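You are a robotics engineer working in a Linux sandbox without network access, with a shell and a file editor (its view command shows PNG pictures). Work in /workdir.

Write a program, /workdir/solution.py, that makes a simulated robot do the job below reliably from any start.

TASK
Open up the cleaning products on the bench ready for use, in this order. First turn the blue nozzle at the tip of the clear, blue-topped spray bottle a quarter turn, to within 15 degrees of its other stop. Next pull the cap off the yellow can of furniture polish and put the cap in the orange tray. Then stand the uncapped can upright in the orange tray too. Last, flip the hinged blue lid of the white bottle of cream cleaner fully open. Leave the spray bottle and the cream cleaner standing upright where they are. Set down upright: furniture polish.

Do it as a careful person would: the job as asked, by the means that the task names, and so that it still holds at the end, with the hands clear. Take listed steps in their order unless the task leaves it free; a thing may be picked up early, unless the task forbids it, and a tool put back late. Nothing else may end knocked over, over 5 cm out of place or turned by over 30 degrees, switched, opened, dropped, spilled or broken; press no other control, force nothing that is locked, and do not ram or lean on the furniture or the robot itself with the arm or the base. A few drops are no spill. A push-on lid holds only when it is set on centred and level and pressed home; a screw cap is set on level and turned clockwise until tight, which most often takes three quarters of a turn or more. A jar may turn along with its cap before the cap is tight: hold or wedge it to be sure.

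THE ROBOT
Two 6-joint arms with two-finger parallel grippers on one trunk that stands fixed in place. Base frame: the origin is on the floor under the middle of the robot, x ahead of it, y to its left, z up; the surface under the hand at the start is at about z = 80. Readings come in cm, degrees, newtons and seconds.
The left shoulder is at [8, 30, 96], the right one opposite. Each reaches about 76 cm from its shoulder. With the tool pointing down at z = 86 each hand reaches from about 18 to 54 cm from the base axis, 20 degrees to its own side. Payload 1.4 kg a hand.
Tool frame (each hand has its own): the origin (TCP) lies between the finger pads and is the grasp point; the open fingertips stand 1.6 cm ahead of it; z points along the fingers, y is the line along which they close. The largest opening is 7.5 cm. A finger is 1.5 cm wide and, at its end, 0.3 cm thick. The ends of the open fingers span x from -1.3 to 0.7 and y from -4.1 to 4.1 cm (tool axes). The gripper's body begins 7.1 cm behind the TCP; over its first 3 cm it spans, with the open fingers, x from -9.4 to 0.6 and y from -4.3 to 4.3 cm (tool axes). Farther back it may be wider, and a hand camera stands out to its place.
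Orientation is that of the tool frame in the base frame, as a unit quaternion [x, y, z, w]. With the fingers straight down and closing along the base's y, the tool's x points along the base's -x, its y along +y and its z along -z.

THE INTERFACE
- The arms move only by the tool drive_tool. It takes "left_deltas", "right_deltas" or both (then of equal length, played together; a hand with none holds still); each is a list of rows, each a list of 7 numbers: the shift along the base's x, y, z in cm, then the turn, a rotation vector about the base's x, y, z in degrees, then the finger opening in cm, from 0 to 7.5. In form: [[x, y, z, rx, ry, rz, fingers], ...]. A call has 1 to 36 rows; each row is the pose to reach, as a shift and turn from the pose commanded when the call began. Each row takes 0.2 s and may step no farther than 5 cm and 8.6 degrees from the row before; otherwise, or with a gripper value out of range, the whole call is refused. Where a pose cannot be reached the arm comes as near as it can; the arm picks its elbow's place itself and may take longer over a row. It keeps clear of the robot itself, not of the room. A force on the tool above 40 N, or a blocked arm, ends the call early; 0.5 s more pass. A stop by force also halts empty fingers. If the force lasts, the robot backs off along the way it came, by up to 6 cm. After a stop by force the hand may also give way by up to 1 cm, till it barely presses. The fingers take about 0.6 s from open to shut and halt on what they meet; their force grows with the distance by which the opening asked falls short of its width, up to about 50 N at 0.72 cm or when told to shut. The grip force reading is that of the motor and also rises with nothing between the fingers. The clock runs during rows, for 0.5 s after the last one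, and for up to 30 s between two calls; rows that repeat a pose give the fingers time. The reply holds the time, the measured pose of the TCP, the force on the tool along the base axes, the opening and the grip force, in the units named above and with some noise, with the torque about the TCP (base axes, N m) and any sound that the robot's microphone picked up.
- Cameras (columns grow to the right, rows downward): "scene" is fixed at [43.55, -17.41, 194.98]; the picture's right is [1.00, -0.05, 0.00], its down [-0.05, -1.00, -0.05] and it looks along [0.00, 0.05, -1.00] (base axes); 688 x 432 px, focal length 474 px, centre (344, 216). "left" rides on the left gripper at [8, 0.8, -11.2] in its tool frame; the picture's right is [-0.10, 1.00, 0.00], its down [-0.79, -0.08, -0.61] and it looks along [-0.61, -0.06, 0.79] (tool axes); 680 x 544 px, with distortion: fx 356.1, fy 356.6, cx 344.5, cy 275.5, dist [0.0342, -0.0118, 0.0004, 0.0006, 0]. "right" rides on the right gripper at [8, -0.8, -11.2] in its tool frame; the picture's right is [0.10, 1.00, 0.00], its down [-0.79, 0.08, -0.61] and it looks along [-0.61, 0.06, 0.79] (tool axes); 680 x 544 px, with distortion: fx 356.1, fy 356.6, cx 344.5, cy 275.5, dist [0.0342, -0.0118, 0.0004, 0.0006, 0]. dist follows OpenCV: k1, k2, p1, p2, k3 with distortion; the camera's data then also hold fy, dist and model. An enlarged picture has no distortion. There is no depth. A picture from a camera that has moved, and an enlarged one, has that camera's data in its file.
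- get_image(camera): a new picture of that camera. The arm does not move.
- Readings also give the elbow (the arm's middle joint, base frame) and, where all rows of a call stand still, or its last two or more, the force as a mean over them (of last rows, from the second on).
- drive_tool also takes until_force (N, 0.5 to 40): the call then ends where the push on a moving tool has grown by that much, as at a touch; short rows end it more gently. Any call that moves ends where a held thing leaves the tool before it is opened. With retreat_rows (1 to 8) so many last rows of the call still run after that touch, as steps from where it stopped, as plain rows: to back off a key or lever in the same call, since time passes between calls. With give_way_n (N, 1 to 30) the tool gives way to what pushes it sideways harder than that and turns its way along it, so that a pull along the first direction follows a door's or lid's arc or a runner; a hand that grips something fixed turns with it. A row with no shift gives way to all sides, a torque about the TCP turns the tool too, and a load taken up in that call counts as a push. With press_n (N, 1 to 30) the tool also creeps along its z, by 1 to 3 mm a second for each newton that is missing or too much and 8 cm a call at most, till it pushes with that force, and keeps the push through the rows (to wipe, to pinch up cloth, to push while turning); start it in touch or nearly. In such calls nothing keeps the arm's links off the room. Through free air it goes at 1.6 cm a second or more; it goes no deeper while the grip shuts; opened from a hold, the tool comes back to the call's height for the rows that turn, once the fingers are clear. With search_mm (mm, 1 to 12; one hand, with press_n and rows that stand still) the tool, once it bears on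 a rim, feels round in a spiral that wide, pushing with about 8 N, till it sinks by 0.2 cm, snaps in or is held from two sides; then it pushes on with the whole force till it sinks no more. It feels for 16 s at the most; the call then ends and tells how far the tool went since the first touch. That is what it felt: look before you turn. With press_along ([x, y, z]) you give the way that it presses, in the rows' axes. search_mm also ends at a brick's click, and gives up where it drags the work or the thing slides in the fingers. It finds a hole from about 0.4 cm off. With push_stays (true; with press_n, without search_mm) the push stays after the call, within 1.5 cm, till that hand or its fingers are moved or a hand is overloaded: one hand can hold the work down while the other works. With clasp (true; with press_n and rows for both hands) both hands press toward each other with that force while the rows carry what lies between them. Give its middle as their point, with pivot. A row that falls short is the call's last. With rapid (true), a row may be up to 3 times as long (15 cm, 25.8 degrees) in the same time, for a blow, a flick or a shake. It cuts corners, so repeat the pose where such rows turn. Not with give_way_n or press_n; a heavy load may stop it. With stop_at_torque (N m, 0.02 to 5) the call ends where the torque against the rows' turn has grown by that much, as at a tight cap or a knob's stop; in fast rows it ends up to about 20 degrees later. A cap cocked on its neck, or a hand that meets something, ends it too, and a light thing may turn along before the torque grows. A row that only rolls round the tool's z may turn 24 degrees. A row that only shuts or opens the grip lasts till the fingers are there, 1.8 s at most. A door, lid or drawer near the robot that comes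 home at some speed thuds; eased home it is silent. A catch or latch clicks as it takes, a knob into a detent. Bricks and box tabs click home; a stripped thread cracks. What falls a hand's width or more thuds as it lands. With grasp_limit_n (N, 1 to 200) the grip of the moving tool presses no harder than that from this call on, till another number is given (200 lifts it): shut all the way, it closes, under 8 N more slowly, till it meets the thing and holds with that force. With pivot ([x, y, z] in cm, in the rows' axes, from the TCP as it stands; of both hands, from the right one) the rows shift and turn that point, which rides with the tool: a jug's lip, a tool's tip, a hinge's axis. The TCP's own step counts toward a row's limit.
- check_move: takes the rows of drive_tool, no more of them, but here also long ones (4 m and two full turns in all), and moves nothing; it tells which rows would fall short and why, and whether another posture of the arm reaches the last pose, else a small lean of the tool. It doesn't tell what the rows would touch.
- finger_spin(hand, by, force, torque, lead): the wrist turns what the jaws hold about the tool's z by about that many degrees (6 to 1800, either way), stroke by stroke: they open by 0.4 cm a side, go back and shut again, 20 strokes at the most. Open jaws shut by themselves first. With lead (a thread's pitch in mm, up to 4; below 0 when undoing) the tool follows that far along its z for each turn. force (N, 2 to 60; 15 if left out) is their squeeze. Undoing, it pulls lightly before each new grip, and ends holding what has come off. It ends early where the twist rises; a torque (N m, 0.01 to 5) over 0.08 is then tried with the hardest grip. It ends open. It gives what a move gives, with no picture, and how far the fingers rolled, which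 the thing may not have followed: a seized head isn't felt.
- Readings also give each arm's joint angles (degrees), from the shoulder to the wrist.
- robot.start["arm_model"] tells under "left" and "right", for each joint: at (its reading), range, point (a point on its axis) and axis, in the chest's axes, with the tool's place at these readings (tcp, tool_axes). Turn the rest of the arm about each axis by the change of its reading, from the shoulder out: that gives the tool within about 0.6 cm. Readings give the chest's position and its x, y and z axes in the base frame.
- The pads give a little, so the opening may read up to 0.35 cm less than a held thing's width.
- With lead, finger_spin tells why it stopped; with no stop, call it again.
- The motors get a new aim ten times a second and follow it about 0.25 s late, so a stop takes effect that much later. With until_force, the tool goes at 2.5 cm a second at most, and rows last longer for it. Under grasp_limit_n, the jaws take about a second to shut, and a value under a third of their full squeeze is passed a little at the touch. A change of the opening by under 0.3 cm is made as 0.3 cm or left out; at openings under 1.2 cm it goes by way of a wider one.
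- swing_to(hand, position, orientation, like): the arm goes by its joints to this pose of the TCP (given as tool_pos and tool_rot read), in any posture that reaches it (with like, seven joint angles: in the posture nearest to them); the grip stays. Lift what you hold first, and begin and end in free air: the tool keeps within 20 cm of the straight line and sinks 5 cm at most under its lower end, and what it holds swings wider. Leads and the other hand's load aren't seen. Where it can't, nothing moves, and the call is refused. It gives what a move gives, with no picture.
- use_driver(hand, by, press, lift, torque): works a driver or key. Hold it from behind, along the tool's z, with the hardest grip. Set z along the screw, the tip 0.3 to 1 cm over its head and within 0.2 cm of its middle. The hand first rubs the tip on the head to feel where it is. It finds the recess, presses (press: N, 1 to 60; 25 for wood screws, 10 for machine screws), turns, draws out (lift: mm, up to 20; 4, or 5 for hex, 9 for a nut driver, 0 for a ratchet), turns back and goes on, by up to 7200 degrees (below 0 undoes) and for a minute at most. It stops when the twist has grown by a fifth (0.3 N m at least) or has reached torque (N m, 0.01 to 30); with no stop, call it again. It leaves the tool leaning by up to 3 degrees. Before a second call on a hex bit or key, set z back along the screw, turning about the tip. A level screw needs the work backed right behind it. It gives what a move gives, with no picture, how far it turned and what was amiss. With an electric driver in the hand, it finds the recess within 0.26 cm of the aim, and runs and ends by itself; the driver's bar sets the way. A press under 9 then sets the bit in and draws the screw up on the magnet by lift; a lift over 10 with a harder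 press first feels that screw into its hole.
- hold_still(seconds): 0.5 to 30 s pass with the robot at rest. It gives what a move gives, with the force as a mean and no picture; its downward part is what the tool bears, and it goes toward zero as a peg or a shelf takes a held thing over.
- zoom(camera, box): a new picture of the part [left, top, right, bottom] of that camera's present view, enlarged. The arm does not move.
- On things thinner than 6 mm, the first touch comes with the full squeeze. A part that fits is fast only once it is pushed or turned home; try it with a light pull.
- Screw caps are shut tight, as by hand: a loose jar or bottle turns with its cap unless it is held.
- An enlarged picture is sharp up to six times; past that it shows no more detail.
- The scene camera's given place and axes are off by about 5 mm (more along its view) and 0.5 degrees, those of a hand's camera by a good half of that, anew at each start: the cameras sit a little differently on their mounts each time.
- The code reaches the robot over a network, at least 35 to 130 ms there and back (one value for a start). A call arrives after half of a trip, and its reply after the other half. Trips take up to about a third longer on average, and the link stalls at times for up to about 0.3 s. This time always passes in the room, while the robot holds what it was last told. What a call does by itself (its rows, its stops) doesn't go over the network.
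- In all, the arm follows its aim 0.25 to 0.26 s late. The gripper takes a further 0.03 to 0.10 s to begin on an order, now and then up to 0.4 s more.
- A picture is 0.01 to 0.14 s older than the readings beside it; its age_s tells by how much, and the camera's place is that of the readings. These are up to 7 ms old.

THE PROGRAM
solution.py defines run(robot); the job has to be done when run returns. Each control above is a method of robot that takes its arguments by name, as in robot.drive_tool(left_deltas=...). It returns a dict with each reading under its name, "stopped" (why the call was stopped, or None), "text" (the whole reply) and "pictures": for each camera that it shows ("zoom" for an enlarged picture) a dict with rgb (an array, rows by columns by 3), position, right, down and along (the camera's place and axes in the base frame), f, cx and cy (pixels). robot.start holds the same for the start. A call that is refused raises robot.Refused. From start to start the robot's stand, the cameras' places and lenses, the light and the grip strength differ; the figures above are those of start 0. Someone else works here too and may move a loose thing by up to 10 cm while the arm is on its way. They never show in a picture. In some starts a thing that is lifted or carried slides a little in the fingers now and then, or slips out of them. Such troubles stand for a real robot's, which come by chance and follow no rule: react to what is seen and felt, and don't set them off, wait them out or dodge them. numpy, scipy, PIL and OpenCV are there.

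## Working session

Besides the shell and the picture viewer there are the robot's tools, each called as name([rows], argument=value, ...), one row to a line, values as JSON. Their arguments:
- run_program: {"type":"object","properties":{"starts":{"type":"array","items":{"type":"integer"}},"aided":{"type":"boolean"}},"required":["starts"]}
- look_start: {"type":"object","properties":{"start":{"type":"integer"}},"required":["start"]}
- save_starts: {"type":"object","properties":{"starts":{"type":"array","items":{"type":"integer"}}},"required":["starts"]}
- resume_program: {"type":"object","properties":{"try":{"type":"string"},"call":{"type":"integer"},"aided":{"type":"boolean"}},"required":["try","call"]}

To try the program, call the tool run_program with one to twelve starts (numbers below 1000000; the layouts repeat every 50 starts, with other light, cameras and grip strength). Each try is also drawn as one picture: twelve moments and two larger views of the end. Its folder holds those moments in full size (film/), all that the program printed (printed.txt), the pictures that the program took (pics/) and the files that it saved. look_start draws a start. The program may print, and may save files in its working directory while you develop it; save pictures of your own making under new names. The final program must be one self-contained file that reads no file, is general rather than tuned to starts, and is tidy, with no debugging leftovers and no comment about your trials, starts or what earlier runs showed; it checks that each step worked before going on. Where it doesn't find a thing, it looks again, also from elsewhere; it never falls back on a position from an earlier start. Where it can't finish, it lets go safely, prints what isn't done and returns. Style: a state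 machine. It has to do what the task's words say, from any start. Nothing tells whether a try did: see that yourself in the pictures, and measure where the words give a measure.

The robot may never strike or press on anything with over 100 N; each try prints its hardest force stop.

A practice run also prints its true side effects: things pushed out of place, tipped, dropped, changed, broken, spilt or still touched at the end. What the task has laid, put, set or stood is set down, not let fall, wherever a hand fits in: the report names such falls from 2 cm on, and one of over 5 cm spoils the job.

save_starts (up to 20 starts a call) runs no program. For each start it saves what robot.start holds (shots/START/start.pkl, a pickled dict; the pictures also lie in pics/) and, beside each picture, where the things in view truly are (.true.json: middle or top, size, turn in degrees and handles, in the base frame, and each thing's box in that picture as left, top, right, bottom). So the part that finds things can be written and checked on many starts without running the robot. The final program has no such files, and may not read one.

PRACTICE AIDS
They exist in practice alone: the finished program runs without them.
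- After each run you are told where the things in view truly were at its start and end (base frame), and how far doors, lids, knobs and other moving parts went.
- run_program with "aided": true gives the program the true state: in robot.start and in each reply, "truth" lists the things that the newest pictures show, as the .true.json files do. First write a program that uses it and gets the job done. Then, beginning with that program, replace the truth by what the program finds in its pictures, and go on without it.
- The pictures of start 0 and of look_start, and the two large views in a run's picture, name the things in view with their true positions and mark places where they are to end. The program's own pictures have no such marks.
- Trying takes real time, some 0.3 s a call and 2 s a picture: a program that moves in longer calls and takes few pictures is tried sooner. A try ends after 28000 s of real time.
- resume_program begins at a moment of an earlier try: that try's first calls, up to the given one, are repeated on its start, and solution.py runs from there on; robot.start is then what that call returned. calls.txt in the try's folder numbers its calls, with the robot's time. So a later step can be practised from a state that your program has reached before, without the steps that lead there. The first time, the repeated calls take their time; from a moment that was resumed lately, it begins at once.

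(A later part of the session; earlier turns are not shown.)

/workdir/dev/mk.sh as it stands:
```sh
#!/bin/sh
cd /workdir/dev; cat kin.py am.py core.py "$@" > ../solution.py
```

View /workdir/pics/s.png

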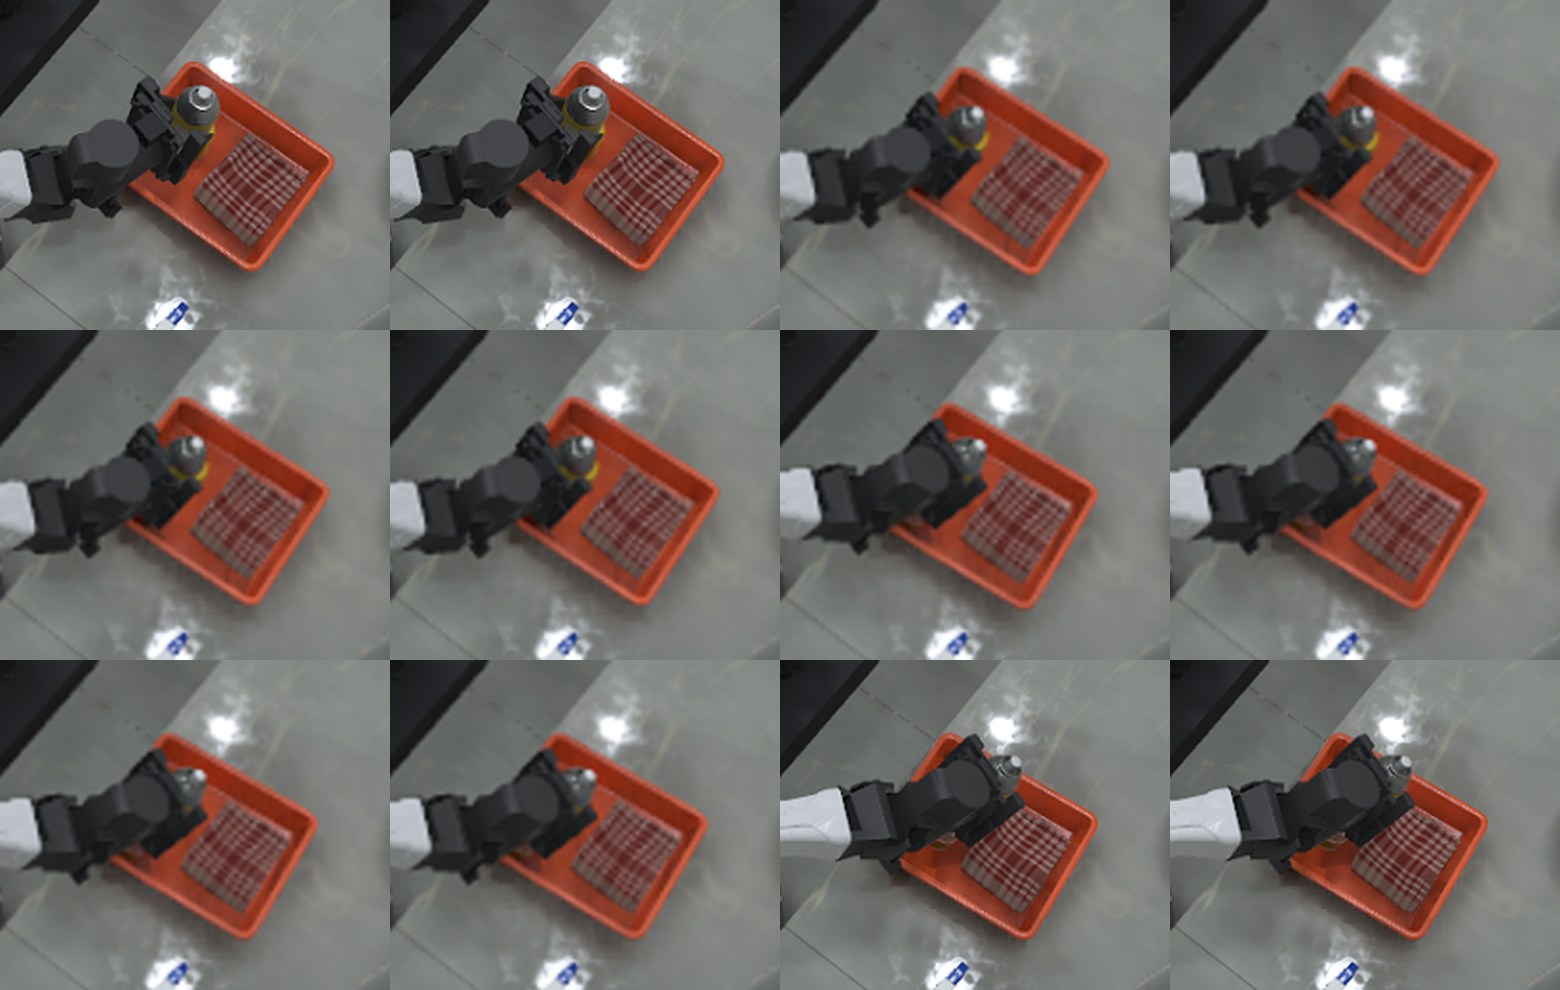

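```bash
cd /workdir/src; wc -l *.py; cat mk.sh; cat a_geo.py b_vis.py
```

```text
   159 a_geo.py
   217 b_vis.py
    91 c_things.py
   238 d_arm.py
   222 e_bench.py
     4 ed.py
   365 f_job.py
   272 f_job_dbg.py
   131 g_main.py
     9 off.py
    16 refit.py
    12 t1.py
    10 t2.py
    33 t3.py
    25 t4.py
    18 t5.py
    29 t6.py
     8 t7.py
    21 t8.py
    13 t9.py
    11 x0.py
    32 x1.py
    23 x2.py
     8 x3.py
    37 x4.py
     4 x5.py
    26 x6.py
    78 z_dev.py
  2112 total
#!/bin/sh
cd /workdir/src; cat a_geo.py b_vis.py c_things.py d_arm.py e_bench.py "$@" > ../solution.py; python3 -m pyflakes ../solution.py 2>/dev/null; python3 -m py_compile ../solution.py
"""Open a spray bottle's nozzle, a can of polish and a cream cleaner's flip lid.

Things are found in the scene camera and measured again with the camera of the hand that
works on them, by fitting their outlines. Each measurement also calibrates that arm's joints.
Lengths are in cm, angles in degrees and forces in newtons, all in the base frame.
"""
import collections
import contextlib
import enum
import itertools

import cv2
import numpy as np
from scipy.linalg import block_diag
from scipy.optimize import least_squares
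from scipy.spatial import ConvexHull
from scipy.spatial.distance import cdist
from scipy.spatial.transform import Rotation

BENCH = 80.0
UP = np.array([0.0, 0.0, 1.0])


class Trouble(Exception):
    """A step did not go as planned."""


# ---------------------------------------------------------------- geometry

def turn(vector):
    """Rotation matrix of a rotation vector."""
    return Rotation.from_rotvec(np.array(vector, float), degrees=True).as_matrix()


def turn_of(matrix):
    """Rotation vector of a rotation matrix."""
    return Rotation.from_matrix(matrix).as_rotvec(degrees=True)


def unit(vector):
    return np.asarray(vector, float) / np.linalg.norm(vector)


def bearing(vector):
    return np.degrees(np.arctan2(vector[1], vector[0]))


def tilt(start, end):
    """Rotation vector of the least turn from one direction to another."""
    across = np.cross(start, end)
    size = np.linalg.norm(across)
    return across / max(size, 1e-9) * np.degrees(np.arctan2(size, np.dot(start, end)))


def tool(yaw, pitch, roll=0.0):
    """Tool axes for fingers that point toward yaw and pitch below level; at roll 0 the jaws are level."""
    return turn([0, 0, yaw]) @ turn([0, 90 + pitch, 0]) @ turn([0, 0, roll])


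def ring(radius, z, count=48):
    angles = np.arange(count) * 2 * np.pi / count
    return np.c_[radius * np.cos(angles), radius * np.sin(angles), np.full(count, z)]


def lathe(*profile):
    return np.vstack([ring(radius, z) for radius, z in profile])


def block(xs, ys, zs):
    return np.array(list(itertools.product(xs, ys, zs)), float)


def slab(profile, half_width):
    return np.array([[x, y, z] for x, z in profile for y in (-half_width, half_width)], float)


def rounded(half_x, half_y, corner, z):
    """Outline of a level rectangle with round corners."""
    arc = ring(corner, z, 16) @ turn([0, 0, 11.25]).T
    return arc + np.sign(arc) * [half_x - corner, half_y - corner, 0]


def beads(*knots):
    """Overlapping spheres (x, y, z, radius) along a chain of such spheres."""
    knots = np.array(knots, float)
    runs = [np.linspace(a, b, 2 + int(np.linalg.norm((b - a)[:3]) / max(0.6, 0.4 * (a[3] + b[3]))))
            for a, b in zip(knots, knots[1:])]
    return np.vstack(runs or [knots])


def moved(spheres, position, axes):
    return np.c_[spheres[:, :3] @ axes.T + position, spheres[:, 3]]


def gap(first, second):
    """Least distance between two sets of spheres."""
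    return (cdist(first[:, :3], second[:, :3]) - first[:, 3:] - second[:, 3]).min()


def choose(options, rate, plenty):
    """Of (bonus, option) pairs, the option with the best sum of bonus and rate; None if no rate is over 1."""
    top, choice = -np.inf, None
    for bonus, option in sorted(options, key=lambda pair: -pair[0]):
        if bonus + plenty <= top:
            break
        value = min(plenty, rate(option))
        if value > 1 and bonus + value > top:
            top, choice = bonus + value, option
    return choice


class Chain:
    """Kinematics of one arm."""
    BENT_ELBOW = 22.0

    def __init__(self, model, chest):
        self.used = [i for i, axis in enumerate(model['axis']) if np.linalg.norm(axis) > 0.5]
        self.at = np.array(model['at'])[self.used]
        self.low, self.high = np.array(model['range'])[self.used].T
        self.low[2] = self.BENT_ELBOW
        self.points = np.array(model['point'])[self.used] + chest
        self.axes = np.array([unit(model['axis'][i]) for i in self.used])
        self.tcp = np.array(model['tcp']) + chest
        self.tool_axes = Rotation.from_matrix(np.array(model['tool_axes']).T).as_matrix()

    def links(self, joints):
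        """Tool position, tool axes, and a point on and the direction of each joint's axis."""
        axes, shift, points, directions = np.eye(3), np.zeros(3), [], []
        for point, axis, step in zip(self.points, self.axes, turn(self.axes * (joints - self.at)[:, None])):
            points.append(axes @ point + shift)
            directions.append(axes @ axis)
            shift = shift + axes @ (point - step @ point)
            axes = axes @ step
        return axes @ self.tcp + shift, axes @ self.tool_axes, np.array(points), np.array(directions)

    def pose(self, joints):
        return self.links(joints)[:2]

    def jacobian(self, joints, point=None):
        """Shift of a point that rides with the tool, and the tool's turn, per degree of each joint."""
        tcp, _, points, directions = self.links(joints)
        return np.vstack([np.radians(np.cross(directions, (tcp if point is None else point) - points)).T, directions.T])

    def solve(self, position, axes, joints):
        """Joint angles for a pose, from a first guess, and by how much they miss it."""
        weights = np.array([1, 1, 1, 0.35, 0.35, 0.35])
        for _ in range(30):
            now, now_axes = self.pose(joints)
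            error = np.r_[position - now, turn_of(axes @ now_axes.T)] * weights
            if np.linalg.norm(error) < 0.005:
                break
            slope = self.jacobian(joints) * weights[:, None]
            step = np.linalg.solve(slope.T @ slope + 1.5e-4 * np.eye(6), slope.T @ error)
            joints = np.clip(joints + step * min(1, 25 / np.abs(step).max()), self.low - 8, self.high + 8)
        return joints, np.linalg.norm(error)

    def margin(self, joints):
        return min((joints - self.low).min(), (self.high - joints).min())


# ---------------------------------------------------------------- pictures

def colour_gains(rgb):
    """Factors that take out a camera's colour cast, given that most of the room is grey."""
    pixels = rgb.reshape(-1, 3).astype(np.float32)
    grey = np.median(pixels[np.ptp(pixels, axis=1) < 0.45 * pixels.max(1)], axis=0)
    return grey.mean() / grey


class View:
    """A picture with its camera's place, and the solids known to stand in front of things."""

    def __init__(self, picture, gains=1.0):
        self.rgb = cv2.GaussianBlur(picture['rgb'].astype(np.float32) * gains, (0, 0), 1.0)
        self.axes = np.array([picture['right'], picture['down'], picture['along']], float)
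        self.origin = np.array(picture['position'], float)
        self.focal = np.array([picture['f'], picture.get('fy', picture['f'])], float)
        self.centre = np.array([picture['cx'], picture['cy']], float)
        self.size = np.array(self.rgb.shape[1::-1], float)
        self.screens = []

    def carry(self, old, new):
        """Move the camera along with a frame that goes from one pose to another."""
        change = new[1] @ old[1].T
        self.origin = new[0] + change @ (self.origin - old[0])
        self.axes = self.axes @ change.T
        return self

    def pixel(self, points):
        local = (np.asarray(points) - self.origin) @ self.axes.T
        return self.centre + self.focal * local[..., :2] / np.maximum(local[..., 2:], 1.0)

    def ray(self, pixels):
        flat = (np.asarray(pixels, float) - self.centre) / self.focal
        return np.concatenate([flat, np.ones(flat.shape[:-1] + (1,))], -1) @ self.axes

    def depth(self, point):
        return (point - self.origin) @ self.axes[2]

    def scale(self, point):
        return self.focal[0] / self.depth(point)

    def at_height(self, pixels, z):
        rays = self.ray(pixels)
        return self.origin + rays * (z - self.origin[2]) / rays[..., 2:]

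    def box(self, points, spare):
        """Zoom box that shows these points, with so many cm to spare around them."""
        pixels = self.pixel(points)
        low, high = pixels.min(0), pixels.max(0)
        half = (high - low) / 2 + spare * self.scale(np.mean(points, 0))
        half = self.size * np.clip((half / self.size).max(), 1 / 12, 1 / 2)
        middle = np.clip((low + high) / 2, half, self.size - half)
        return [int(edge) for edge in (*(middle - half), *(middle + half))]

    def shows(self, points):
        """The share of the box around these points that lies in the picture."""
        pixels = self.pixel(points)
        return np.prod(np.ptp(np.clip(pixels, 0, self.size), axis=0) / np.ptp(pixels, axis=0))

    def tint(self, colour):
        """How strongly each pixel shows a colour, and where it does so clearly."""
        r, g, b = self.rgb.transpose(2, 0, 1)
        if colour == 'blue':
            score = b - g
            return score, (score > 0.16 * b + 4) & (b > 1.15 * r)
        if colour == 'yellow':
            score = 1.5 * np.maximum(np.minimum(g, r) - b - 0.24 * np.abs(r - b), 0)
            return score, (score > 0.16 * r + 4) & (g < 1.05 * r)
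        score = r - (g + b) / 2
        return score, (score > 0.42 * r + 6) & (g < 0.56 * r)


def patches(mask, least):
    """Pixel coordinates of each connected patch of a mask, largest first."""
    _, labels, stats, _ = cv2.connectedComponentsWithStats(mask.astype(np.uint8))
    order = 1 + np.argsort(-stats[1:, cv2.CC_STAT_AREA])
    return [np.argwhere(labels == k)[:, ::-1] + 0.5 for k in order if stats[k, cv2.CC_STAT_AREA] >= least]


def pierces(solid, eye, points, reach):
    """Which sight lines meet a convex solid before reach times their way to the points."""
    planes = ConvexHull(solid).equations
    slopes = (points - eye) @ planes[:, :3].T
    shares = -(planes[:, :3] @ eye + planes[:, 3]) / np.where(np.abs(slopes) < 1e-9, 1e-9, slopes)
    enter = np.where(slopes < 0, shares, -np.inf).max(1)
    leave = np.where(slopes < 0, np.inf, shares).min(1)
    return (enter < leave) & (leave > 0) & (enter < reach)


def find_edges(layers, pixels, normals, span):
    """Offset along each normal to where the first layer falls or the others change, and that edge's strength."""
    steps = np.arange(-span - 3, span + 4, dtype=np.float32)
    probes = (pixels[:, None] - 0.5 + normals[:, None] * steps[:, None]).astype(np.float32)
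    profile = cv2.remap(layers, probes[..., 0], probes[..., 1], cv2.INTER_LINEAR, borderMode=cv2.BORDER_REPLICATE)
    change, steps = profile[:, :-2] - profile[:, 2:], steps[1:-1]
    drop = np.maximum(change[..., 0], 0) + np.linalg.norm(change[..., 1:], axis=2)
    near = (drop * np.exp(-0.5 * (steps / span) ** 2))[:, 2:-2].argmax(1)[:, None] + np.arange(5)
    weights = np.take_along_axis(drop, near, 1) ** 2 + 1e-6
    return (weights * steps[near]).sum(1) / weights.sum(1), np.sqrt(weights.max(1))


class Shape:
    """A thing's coloured convex parts and the uncoloured ones that may cover them.

    A state is (x, y, z, lean about x, lean about y, yaw, angle of the moving part).
    """

    def __init__(self, colour, parts, covers=(), moving=(), hinge=((0, 0, 0), (0, 0, 1)),
                 seams=(), plain=0.0, habit=0.0, reach=0.5, enough=0.6):
        self.colour, self.parts, self.covers, self.moving = colour, list(parts), list(covers), list(moving)
        self.pivot, self.axis = np.array(hinge, float)
        self.seams = seams      # the parts whose outline also shows where they lie before another
        self.plain = plain      # how much edges of any colour count
        self.habit = habit      # how much a degree of yaw counts against a fit, where little shows which way it faces
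        self.reach = reach      # how far from the outline edges are first looked for
        self.enough = enough    # the share of the outline that has to fit

    @staticmethod
    def axes(state):
        return turn([state[3], state[4], 0]) @ turn([0, 0, state[5]])

    def placed(self, state):
        """The parts and the covers in the base frame."""
        axes, swing = self.axes(state), turn(self.axis * state[6])
        parts = [(part - self.pivot) @ swing.T + self.pivot for part in self.moving] + self.parts
        return [p @ axes.T + state[:3] for p in parts], [c @ axes.T + state[:3] for c in self.covers]

    def points(self, state):
        return np.vstack(self.placed(state)[0])

    def contour(self, view, state):
        """Samples of the visible outline: the two vertices each lies between, its share, its normal."""
        parts, covers = self.placed(state)
        samples, base = [], 0
        for k, part in enumerate(parts):
            corners = view.pixel(part)
            a = ConvexHull(corners).vertices
            b = np.roll(a, -1)
            sides = corners[b] - corners[a]
            lengths = np.linalg.norm(sides, axis=1)
            ends = np.r_[0, np.cumsum(lengths)]
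            along = np.arange(2, ends[-1], max(4, ends[-1] / 300))
            i = np.searchsorted(ends, along) - 1
            shares = ((along - ends[i]) / lengths[i])[:, None]
            normals = sides[i, ::-1] * [1, -1] / lengths[i, None]
            spots = part[a[i]] + shares * (part[b[i]] - part[a[i]])
            pixels, outward = view.pixel(spots), 0.08 * normals @ view.axes[:2]
            seen = ((pixels > 4) & (pixels < view.size - 4)).all(1)
            for other in parts[:k] + parts[k + 1:]:
                seen &= ~pierces(other, view.origin, spots + outward, 1 if k in self.seams else np.inf)
            for other in covers + view.screens:
                seen &= ~pierces(other, view.origin, spots - outward, 1)
            samples.append(np.c_[base + a[i], base + b[i], shares, normals][seen])
            base += len(part)
        samples = np.vstack(samples)
        return samples[:, 0].astype(int), samples[:, 1].astype(int), samples[:, 2:3], samples[:, 3:]

    def search(self, view, guesses, radius):
        """Slide each guess's silhouette over its colour; the match, the state there and the guess, best first."""
        shrink = min(1.0, 10 / view.scale(guesses[0][:3]))
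        mask = view.tint(self.colour)[1].astype(np.float32)
        image = cv2.resize(mask, None, fx=shrink, fy=shrink, interpolation=cv2.INTER_AREA)
        found = []
        for guess in guesses:
            outlines = [view.pixel(part) * shrink for part in self.placed(guess)[0]]
            low, high = np.floor(np.vstack(outlines).min(0)) - 6, np.ceil(np.vstack(outlines).max(0)) + 6
            inside = np.zeros((high - low).astype(int)[::-1], np.uint8)
            for outline in outlines:
                cv2.fillConvexPoly(inside, cv2.convexHull(((outline - low - 0.5) * 16).astype(np.int32)), 1, shift=4)
            rim = cv2.dilate(inside, np.ones((9, 9))) - inside
            pattern = (inside / inside.sum() - 0.8 * rim / rim.sum()).astype(np.float32)
            pad = max(pattern.shape)
            match = cv2.matchTemplate(np.pad(image, pad), pattern, cv2.TM_CCORR)
            shifts = (np.indices(match.shape)[::-1].transpose(1, 2, 0) - pad - low) / shrink
            match = match - 0.15 * (shifts ** 2).sum(2) / (radius * view.scale(guess[:3])) ** 2
            best = np.unravel_index(match.argmax(), match.shape)
            place = view.origin + view.ray(view.pixel(guess[:3]) + shifts[best]) * view.depth(guess[:3])
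            found.append((match[best], np.r_[place, guess[3:]], guess))
        return sorted(found, key=lambda item: -item[0])

    def refine(self, view, state, prior, spread):
        """Pull the outline onto the picture's edges: the state, the share that fits, its covariance."""
        stiffness = np.diag(1 / np.asarray(spread, float) ** 2)
        layers = np.dstack([view.tint(self.colour)[0], self.plain * view.rgb]).astype(np.float32)
        for reach in np.geomspace(self.reach, 0.09, 7):
            a, b, shares, normals = self.contour(view, state)
            if len(a) < 20 or view.depth(state[:3]) < 6:
                return state, 0.0, None

            def pixels(trial):
                points = self.points(trial)
                return view.pixel(points[a] + shares * (points[b] - points[a]))

            now, span = pixels(state), max(3, int(reach * view.scale(state[:3])))
            offsets, strength = find_edges(layers, now, normals, span)
            trust = np.minimum(1, strength / max(4.0, np.median(strength))) ** 2
            slope = np.array([((pixels(state + e) - now) * normals).sum(1) * 100 for e in np.eye(7) * 0.01]).T
            step = np.zeros(7)
            for width in (1, 0.6, 0.4, 0.3, 0.25):
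                weights = trust / (1 + ((offsets - slope @ step) / (width * span)) ** 2) ** 2 / 8
                information = slope.T @ (slope * weights[:, None]) + stiffness
                step = np.linalg.solve(information, slope.T @ (weights * offsets) + stiffness @ (prior - state))
            state = state + step
        misses = (offsets - slope @ step) / max(1.2, 0.05 * view.scale(state[:3]))
        return state, np.mean(np.exp(-0.5 * misses ** 2) * (trust > 0.1)), np.linalg.inv(information)

    def fit(self, view, guesses, radius, spread, prior=None):
        """The best fit that grows out of these guesses; spread is the doubt about the prior, else about each guess."""
        found = self.search(view, guesses, radius)
        if prior is None:
            starts = [(state, guess) for _, state, guess in found[:14]]
        else:
            starts = [(state, prior) for _, state, _ in found[:4]] + [(prior, prior)]
        return max((self.refine(view, *start, spread) for start in starts),
                   key=lambda fit: fit[1] - self.habit * abs(fit[0][5]))
```

```bash
cd /workdir/src; cat c_things.py d_arm.py
```

```text
# ---------------------------------------------------------------- the things

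SPRAY_AXIS = np.array([-5.4, 0, 0])
CAN_RADIUS = 2.85
LID_HINGE = np.array([2.0, 0, -0.3])

NOZZLE = np.vstack([rounded(0.75, 0.75, 0.47, -0.9), rounded(0.63, 0.63, 0.43, 0.83), rounded(0.56, 0.56, 0.38, 0.91),
                    block((-0.67, 0.67), (-0.35, 0.35), [0.79]), block((-0.35, 0.35), (-0.67, 0.67), [0.79])])[:, [2, 0, 1]]
SPRAY = Shape(
    'blue', moving=[NOZZLE], hinge=((0, 0, 0), (-1, 0, 0)),
    parts=[slab([(-1.14, -1.24), (-0.19, -2.66), (-0.81, -3.79), (-2.34, -3.1), (-2.38, -2.0)], 0.52),
           slab([(-0.19, -2.66), (1.0, -3.81), (-0.02, -4.35), (-0.81, -3.79)], 0.52),
           slab([(1.0, -3.81), (1.96, -4.73), (1.45, -5.39), (-0.02, -4.35)], 0.52),
           slab([(1.96, -4.73), (3.98, -6.1), (3.74, -6.51), (1.45, -5.39)], 0.52),
           lathe((1.7, -6.46), (1.7, -4.79), (1.58, -4.64)) + SPRAY_AXIS],
    covers=[slab([(-0.88, 0.8), (-0.88, -1.3), (-2.4, -2.05), (-4.2, -2.9), (-7, -2.7), (-8.3, -0.8), (-4, 0.85)], 1.0),
            lathe((1.6, -4.66), (1.35, -2.8)) + SPRAY_AXIS])
NOZZLE_ALONE = Shape('blue', [], SPRAY.covers, moving=[NOZZLE], hinge=((0, 0, 0), (-1, 0, 0)), reach=0.2)
CAP_SHELL = lathe((2.84, -2.63), (2.76, 2.18), (2.68, 2.45), (2.4, 2.55), (1.2, 2.6))
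CAN_WALL = lathe((2.78, -18.4), (2.78, -2.98))
CAPPED_CAN = Shape('yellow', [CAP_SHELL, CAN_WALL], seams=(0, 1), plain=0.6, reach=1.3, enough=0.55)
OPEN_CAN = Shape('yellow', [CAN_WALL], covers=[lathe((2.7, -2.95), (1.7, -1.3), (0.7, 0.5))], plain=0.6, reach=1.3, enough=0.55)
CAP = Shape('yellow', [CAP_SHELL], plain=0.2)
FLIP_TOP = Shape('blue', [lathe((2.0, -1.93), (2.0, -0.5))], hinge=(LID_HINGE, (0, 1, 0)), seams=(1,), habit=0.001,
                 moving=[lathe((1.98, -0.45), (1.98, 0.28), (1.92, 0.41), (1.78, 0.47)),
                         block((-2.35, -1.7), (-0.73, 0.73), (-0.33, -0.06))])
TRAY = Shape('orange', [np.vstack([rounded(13.5, 11.3, 2.2, 0), rounded(13.5, 11.3, 2.2, -0.6), rounded(11.7, 9.5, 2, -5.2)])],
             reach=1.2)
TRAY_WALLS = [np.vstack([block((side * 12.2, side * 13.6), (-11.3, 11.3), [0.4]), block([side * 11.5], (-9.5, 9.5), [-5])])
              for side in (-1, 1)]
TRAY_WALLS += [np.vstack([block((-13.5, 13.5), (side * 10, side * 11.4), [0.4]), block((-11.7, 11.7), [side * 9.3], [-5])])
               for side in (-1, 1)]

SPRAY_BULK = np.vstack([beads((-5.4, 0, -23, 4), (-5.4, 0, -16, 4), (-5.4, 0, -10, 2.2), (-5.4, 0, -3, 1.7)),
                        beads((-10, 0, -0.8, 0.8), (-7, 0, -0.7, 1.3), (-1.9, 0, -0.2, 1.1), (0, 0, 0, 0.9)),
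                        beads((-1.4, 0, -2.7, 1), (1.7, 0, -5.05, 0.6), (3.8, 0, -6.3, 0.5))])
CAN_BULK = beads((0, 0, -17, CAN_RADIUS), (0, 0, -2.3, CAN_RADIUS))
CAP_BULK = np.vstack([beads((0, 0, 0, CAN_RADIUS)), np.c_[ring(1.85, 1.6, 8), np.ones(8)]])
CREAM_BULK = np.vstack([beads((0, y, -19, 2.4), (0, y, -7, 2.4), (0, 0, -1.3, 2)) for y in (-1.7, 1.7)])
TRAY_BULK = np.vstack([beads(*[(*corner, 0.8) for corner in np.vstack([wall, wall[:1]])])
                       for wall in (rounded(12.8, 10.6, 2, -0.8)[::2], rounded(12.2, 10, 2, -3)[::2])])


def standing(height, yaws=(0,)):
    return [np.array([0, 0, BENCH + height, 0, 0, yaw, 0], float) for yaw in yaws]


def lying(headings):
    return [np.r_[0, 0, BENCH + CAN_RADIUS, tilt(UP, turn([0, 0, heading])[:, 0]), 0] for heading in headings]


class Thing:
    """What is known of one thing: its shape, the room it takes and where it was last seen."""

    def __init__(self, name, shape, bulk, patch, stances, lean=0.01, yaw=0.01):
        self.name, self.shape, self.bulk = name, shape, bulk
        self.patch = patch                       # least and greatest area of its colour in a picture, in cm2
        self.stances = stances                   # states worth trying when looking for it, a standing one first
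        self.play = [lean, lean, yaw, 0.01]      # how far its four angles may be from the nearest of those
        self.height = stances[0][2] - BENCH      # of its origin, when it stands
        self.state = self.anchor = None
        self.lost = True

    @property
    def place(self):
        return self.state[:3].copy()

    @property
    def axes(self):
        return Shape.axes(self.state)

    @property
    def lean(self):
        return np.linalg.norm(self.state[3:5])

    def spheres(self, state=None):
        state = self.state if state is None else state
        return moved(self.bulk, state[:3], Shape.axes(state))

    def guesses(self, view, pixel):
        """A state for each stance, with the middle of its colour at this pixel."""
        stances = [np.r_[stance[:6], 0 if self.state is None else self.state[6]] for stance in self.stances]
        middles = [self.shape.points(stance).mean(0) for stance in stances]
        return [stance + np.r_[view.at_height(pixel, middle[2]) - middle, np.zeros(4)]
                for stance, middle in zip(stances, middles)]

    def put(self, state, doubt=0.3):
        """Take it to stand on the bench here; sightings from now on calibrate the arms against that."""
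        self.state = np.r_[state[:2], BENCH + self.height, 0, 0, state[5:]]
        self.anchor = (*self.state[:6], doubt, doubt, 0.25, 0.3, 0.3, 5 * doubt)

# ---------------------------------------------------------------- the arms

PALM_BULK = np.vstack([beads((x, -3.1, -8.6, 1.5), (x, 3.1, -8.6, 1.5)) for x in (-8, -5.6, -3.2, -0.8)]
                      + [beads((-4.45, 0, -11.5, 3.3), (-4.45, 0, -19, 3.3), (-9, 0, -16.5, 3.6)),
                         beads((0, 0, -11.5, 1.3), (6, 0, -12, 1.3), (8.3, 0, -12, 2.3))])
FINGER_BULK = np.vstack([beads((tip, 0.25, 1.35, 0.25), (waist, 0.4, -1.8, 0.4), (root, 1.1, -6.6, 1.1))
                         for tip, waist, root in ((0.45, 0.3, -0.4), (0, -1.4, -4.4), (-0.4, -3.2, -8.4))])
FINGER_SOLID = np.vstack([block((0.85, -0.7), (-0.15, 0.5), [1.8]), block((0.85, -9.4), (-0.15, 2.3), [-7.1])])
PALM_SOLID = np.vstack([block((0.6, -9.4), (-4.3, 4.3), (-7.1, -10)), block((-1.5, -12), (-3, 3), [-22])])
WIDE_OPEN = 7.5


class Arm:
    """One arm, steered in the base frame as the scene camera sees it."""
    DRAG = np.array([0.16, 0.45, 0.42, 0.34, 0.24, 0.2])     # how far friction holds each joint back
    NIMBLE = np.array([0.3, 0.1, 0.15, 1, 1, 0.01])          # each joint's part in a small correction
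    STIFFNESS = np.array([80.0, 80, 80, 10, 10, 10])         # N m per radian
    PLAY = np.array([0.15, 0.15, 0.15, 0.6, 0.6, 0.6])       # what joint offsets leave unexplained

    def __init__(self, rig, side):
        self.rig, self.side = rig, side
        start = rig.robot.start
        self.model, self.chest = start['arm_model'][side], np.array(start['chest position'])
        self.nominal = self.chain = Chain(self.model, self.chest)
        self.offset = np.zeros(6)      # true minus read joint angles
        self.shift = np.zeros(2)       # where the scene camera has the robot's base
        self.mount = np.zeros(3)       # the camera's error of place, in its own axes
        self.rub = np.zeros(6)         # the way each joint last moved
        self.sightings = {}
        self.opening = WIDE_OPEN
        self.held = None               # the thing it carries
        self.hold = None               # that thing's origin and axes, in the tool frame
        self.command = self.motors()
        self.lens = View(start['pictures'][side]), self.read_pose()

    def reading(self, name):
        return self.rig.readings[f'{self.side}_{name}']

    def read_pose(self):
        return np.array(self.reading('tool_pos')), Rotation.from_quat(self.reading('tool_rot')).as_matrix()

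    def motors(self):
        return self.nominal.solve(*self.read_pose(), np.array(self.reading('joint angles'))[self.chain.used])[0]

    def joints(self):
        return self.motors() + self.offset

    def pose(self):
        return self.chain.pose(self.joints())

    def solve(self, position, axes, guess=None):
        """Joint angles for a pose and their margin to the limits, below zero if out of reach."""
        joints, miss = self.chain.solve(position, axes, np.array([0.0, 20, 90, 0, 90, 0]) if guess is None else guess)
        return joints, self.chain.margin(joints - self.offset) if miss < 0.1 else -1 - miss

    def spheres(self, joints, opening=None):
        """The room that the arm takes: as it is, or else empty and with this opening."""
        position, axes, points, _ = self.chain.links(joints)
        finger = FINGER_BULK + [0, (self.reading('gripper_width') if opening is None else opening) / 2, 0, 0]
        load = [moved(self.held.bulk, *self.hold)] if self.held and opening is None else []
        hand = np.vstack([PALM_BULK, finger, finger * [1, -1, 1, 1]] + load)
        return np.vstack([moved(hand, position, axes), beads(*np.c_[points[2:5], [4, 3.6, 3.6]])])

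    def grips(self):
        """Whether the jaws are shut on something as wide as the can."""
        return self.opening == 0 and 4.6 < self.reading('gripper_width') < 6.4

    def note_hold(self, thing):
        position, axes = self.pose()
        self.hold = axes.T @ (thing.place - position), axes.T @ thing.axes

    def carried(self):
        """The state of what the hand carries."""
        position, axes = self.pose()
        return np.r_[position + axes @ self.hold[0], tilt(UP, axes @ self.hold[1][:, 2]), 0]

    def solids(self):
        """The two fingers and the palm as convex solids."""
        position, axes = self.pose()
        finger = FINGER_SOLID + [0, self.reading('gripper_width') / 2, 0]
        return [solid @ axes.T + position for solid in (finger, finger * [1, -1, 1], PALM_SOLID)]

    def flex(self, force, joints=None):
        """How far the command has to lead the joints for the tool to exert a force."""
        slope = self.chain.jacobian(self.joints() if joints is None else joints)[:3]
        return np.degrees(np.degrees(slope.T @ force) / 100 / self.STIFFNESS)

    def lead(self, path, allowance=1.0):
        """Commands that take the joints along a path, allowing for their present load and for friction."""
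        now = self.joints()
        ahead, commands = self.command - now, []
        for joints in path:
            rub = np.clip(self.rub + (joints - now) / 0.15, -1, 1)
            ahead = ahead + allowance * self.DRAG * (rub - self.rub)
            self.rub, now = rub, joints
            commands.append(joints + ahead)
        return commands

    def trace(self, poses):
        """Joint angles along these poses, from where the arm is."""
        path = [self.joints()]
        for position, axes in poses:
            joints, margin = self.solve(position, axes, path[-1])
            if margin < 0:
                raise Trouble(f'the {self.side} arm does not reach that far')
            path.append(joints)
        return path[1:]

    def follow(self, poses, **options):
        self.rig.drive({self: self.lead(self.trace(poses))}, **options)

    def line(self, position, axes=None, step=2.0, **options):
        """Go straight to a pose, so many cm a row."""
        start, start_axes = self.pose()
        swing = np.zeros(3) if axes is None else turn_of(axes @ start_axes.T)
        rows = 1 + int(max(np.linalg.norm(position - start) / step, np.linalg.norm(swing) / (2.5 * step)))
        self.follow([(start + (position - start) * t, turn(swing * t) @ start_axes)
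                     for t in np.arange(1, rows + 1) / rows], **options)

    def settle(self, position, axes, within=0.15, step=2.0):
        """Go to a pose through free air and work off what friction leaves, mostly with the wrist."""
        self.line(position, axes, step)
        for _ in range(5):
            joints, miss = self.joints(), position - self.pose()[0]
            if np.linalg.norm(miss) < within:
                return
            slope = self.chain.jacobian(joints)[:3] * self.NIMBLE
            nudge = self.NIMBLE * (slope.T @ np.linalg.solve(slope @ slope.T + 4e-4 * np.eye(3), miss))
            self.rig.drive({self: self.lead([joints + nudge], allowance=0.6)})
        if np.linalg.norm(position - self.pose()[0]) > within + 0.6:
            raise Trouble(f'the {self.side} hand does not get to its place')

    def exert(self, force, rows=1):
        """Stay in place against what the hand touches, and push with just this force."""
        self.rub = np.zeros(6)
        self.rig.drive({self: np.linspace(self.command, self.motors() + self.flex(force), rows + 1)[1:]})

    def grip(self, opening, rows=3, **options):
        """Move the fingers alone; returns the opening they come to."""
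        self.opening = opening
        self.rig.drive({self: [self.command] * rows}, **options)
        return self.reading('gripper_width')

    def zoom(self, box=(0, 0, 680, 544)):
        view = self.rig.picture(self.side, list(box))
        view.screens = self.rig.left.solids() + self.rig.right.solids()
        view.origin = view.origin + self.mount @ view.axes
        return view.carry(self.read_pose(), self.pose())

    def camera(self):
        """The hand camera's present place, as a view."""
        lens, pose = self.lens
        self.lens = lens.carry(pose, self.pose()), self.pose()
        return lens

    def look(self, points, spare):
        """An enlarged picture of these points."""
        return self.zoom(self.camera().box(points, spare))

    def align_camera(self):
        """Correct the camera's place by where it shows the open fingertips."""
        view = self.zoom([215, 130, 475, 338])
        position, axes = self.pose()
        tips = np.array([[0.55, -3.92, 1.55], [0.55, 3.92, 1.55]]) @ axes.T + position
        brightness, seen = view.rgb.max(2), []
        for column, row in view.pixel(tips).astype(int):
            corner = np.maximum([column - 70, row - 70], 0)
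            window = brightness[corner[1]:corner[1] + 170, corner[0]:corner[0] + 140]
            dark = patches(window < (np.median(window[:20]) + np.percentile(window, 8)) / 2, 100)
            if not dark:
                return False
            seen.append(corner + dark[0][dark[0][:, 1] <= dark[0][:, 1].min() + 6].mean(0))
        fit = least_squares(lambda shift: (view.pixel(tips - shift @ view.axes) - seen).ravel(), np.zeros(3))
        if np.abs(fit.x).max() > 0.9 or np.abs(fit.fun).max() > 9:
            return False
        self.mount = self.mount + fit.x
        return True

    def calibrate(self, thing, state, covariance):
        """Fit joint offsets and base shift to all sightings so far; returns this one as they now place it."""
        known = np.r_[self.offset, self.shift]
        slope = np.c_[self.chain.jacobian(self.joints(), state[:3]), np.eye(6, 2)]
        error = slope @ known - (state[:6] - thing.anchor[:6])
        self.sightings.setdefault(thing.anchor, []).append((slope, error, covariance[:6, :6] + np.diag(self.PLAY ** 2)))
        information, pull = np.diag(np.r_[np.full(6, 2.5), 1.3, 1.3] ** -2), np.zeros(8)
        for anchor, group in self.sightings.items():
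            slopes, errors, covariances = zip(*group)
            noise = np.kron(np.ones((len(group),) * 2), np.diag(np.square(anchor[6:]))) + block_diag(*covariances)
            weighted = np.linalg.solve(noise, np.vstack(slopes)).T
            information += weighted @ np.vstack(slopes)
            pull += weighted @ np.hstack(errors)
        fitted = np.linalg.solve(information, pull)
        self.offset, self.shift = fitted[:6], fitted[6:]
        self.chain = Chain(self.model, self.chest + [*self.shift, 0])
        return state + np.r_[slope @ (fitted - known), 0]


class Rig:
    """The robot: its latest readings, its two arms and its cameras."""

    def __init__(self, robot):
        self.robot, self.readings = robot, robot.start
        self.gains = {camera: colour_gains(picture['rgb']) for camera, picture in robot.start['pictures'].items()}
        self.left, self.right = Arm(self, 'left'), Arm(self, 'right')
        self.arms = self.left, self.right

    def picture(self, camera, box=None):
        reply = self.robot.get_image(camera=camera) if box is None else self.robot.zoom(camera=camera, box=box)
        if 'left_tool_pos' in reply:
            self.readings = reply
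        return View(reply['pictures'][camera if box is None else 'zoom'], self.gains[camera])

    def overhead(self, box=None):
        return self.picture('scene', box)

    def drive(self, commands, **options):
        """Play lists of joint commands, one row each, split further where a step would be too long."""
        arms = list(commands)
        stretch = 3 if options.get('rapid') else 1
        rows = [np.array([arm.command for arm in arms])]
        for goal in np.stack([commands[arm] for arm in arms], 1):
            pairs = [(arm.nominal.pose(a), arm.nominal.pose(b)) for arm, a, b in zip(arms, rows[-1], goal)]
            size = max(max(np.linalg.norm(a[0] - b[0]) / 4.2, np.linalg.norm(turn_of(a[1] @ b[1].T)) / 7.2) for a, b in pairs)
            rows += list(np.linspace(rows[-1], goal, 2 + int(size / stretch))[1:])
        for first in range(1, len(rows), 36):
            batch, deltas = np.array(rows[first:first + 36]), {}
            for k, arm in enumerate(arms):
                start, start_axes = arm.nominal.pose(arm.command)
                deltas[f'{arm.side}_deltas'] = [np.r_[position - start, turn_of(axes @ start_axes.T), arm.opening].tolist()
                                                for position, axes in map(arm.nominal.pose, batch[:, k])]
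            self.readings = self.robot.drive_tool(**deltas, **options)
            stopped = self.readings['stopped']
            for k, arm in enumerate(arms):
                arm.command = arm.motors() if stopped else batch[-1, k]
            if stopped:
                raise Trouble(f'a move was stopped: {stopped}')
```

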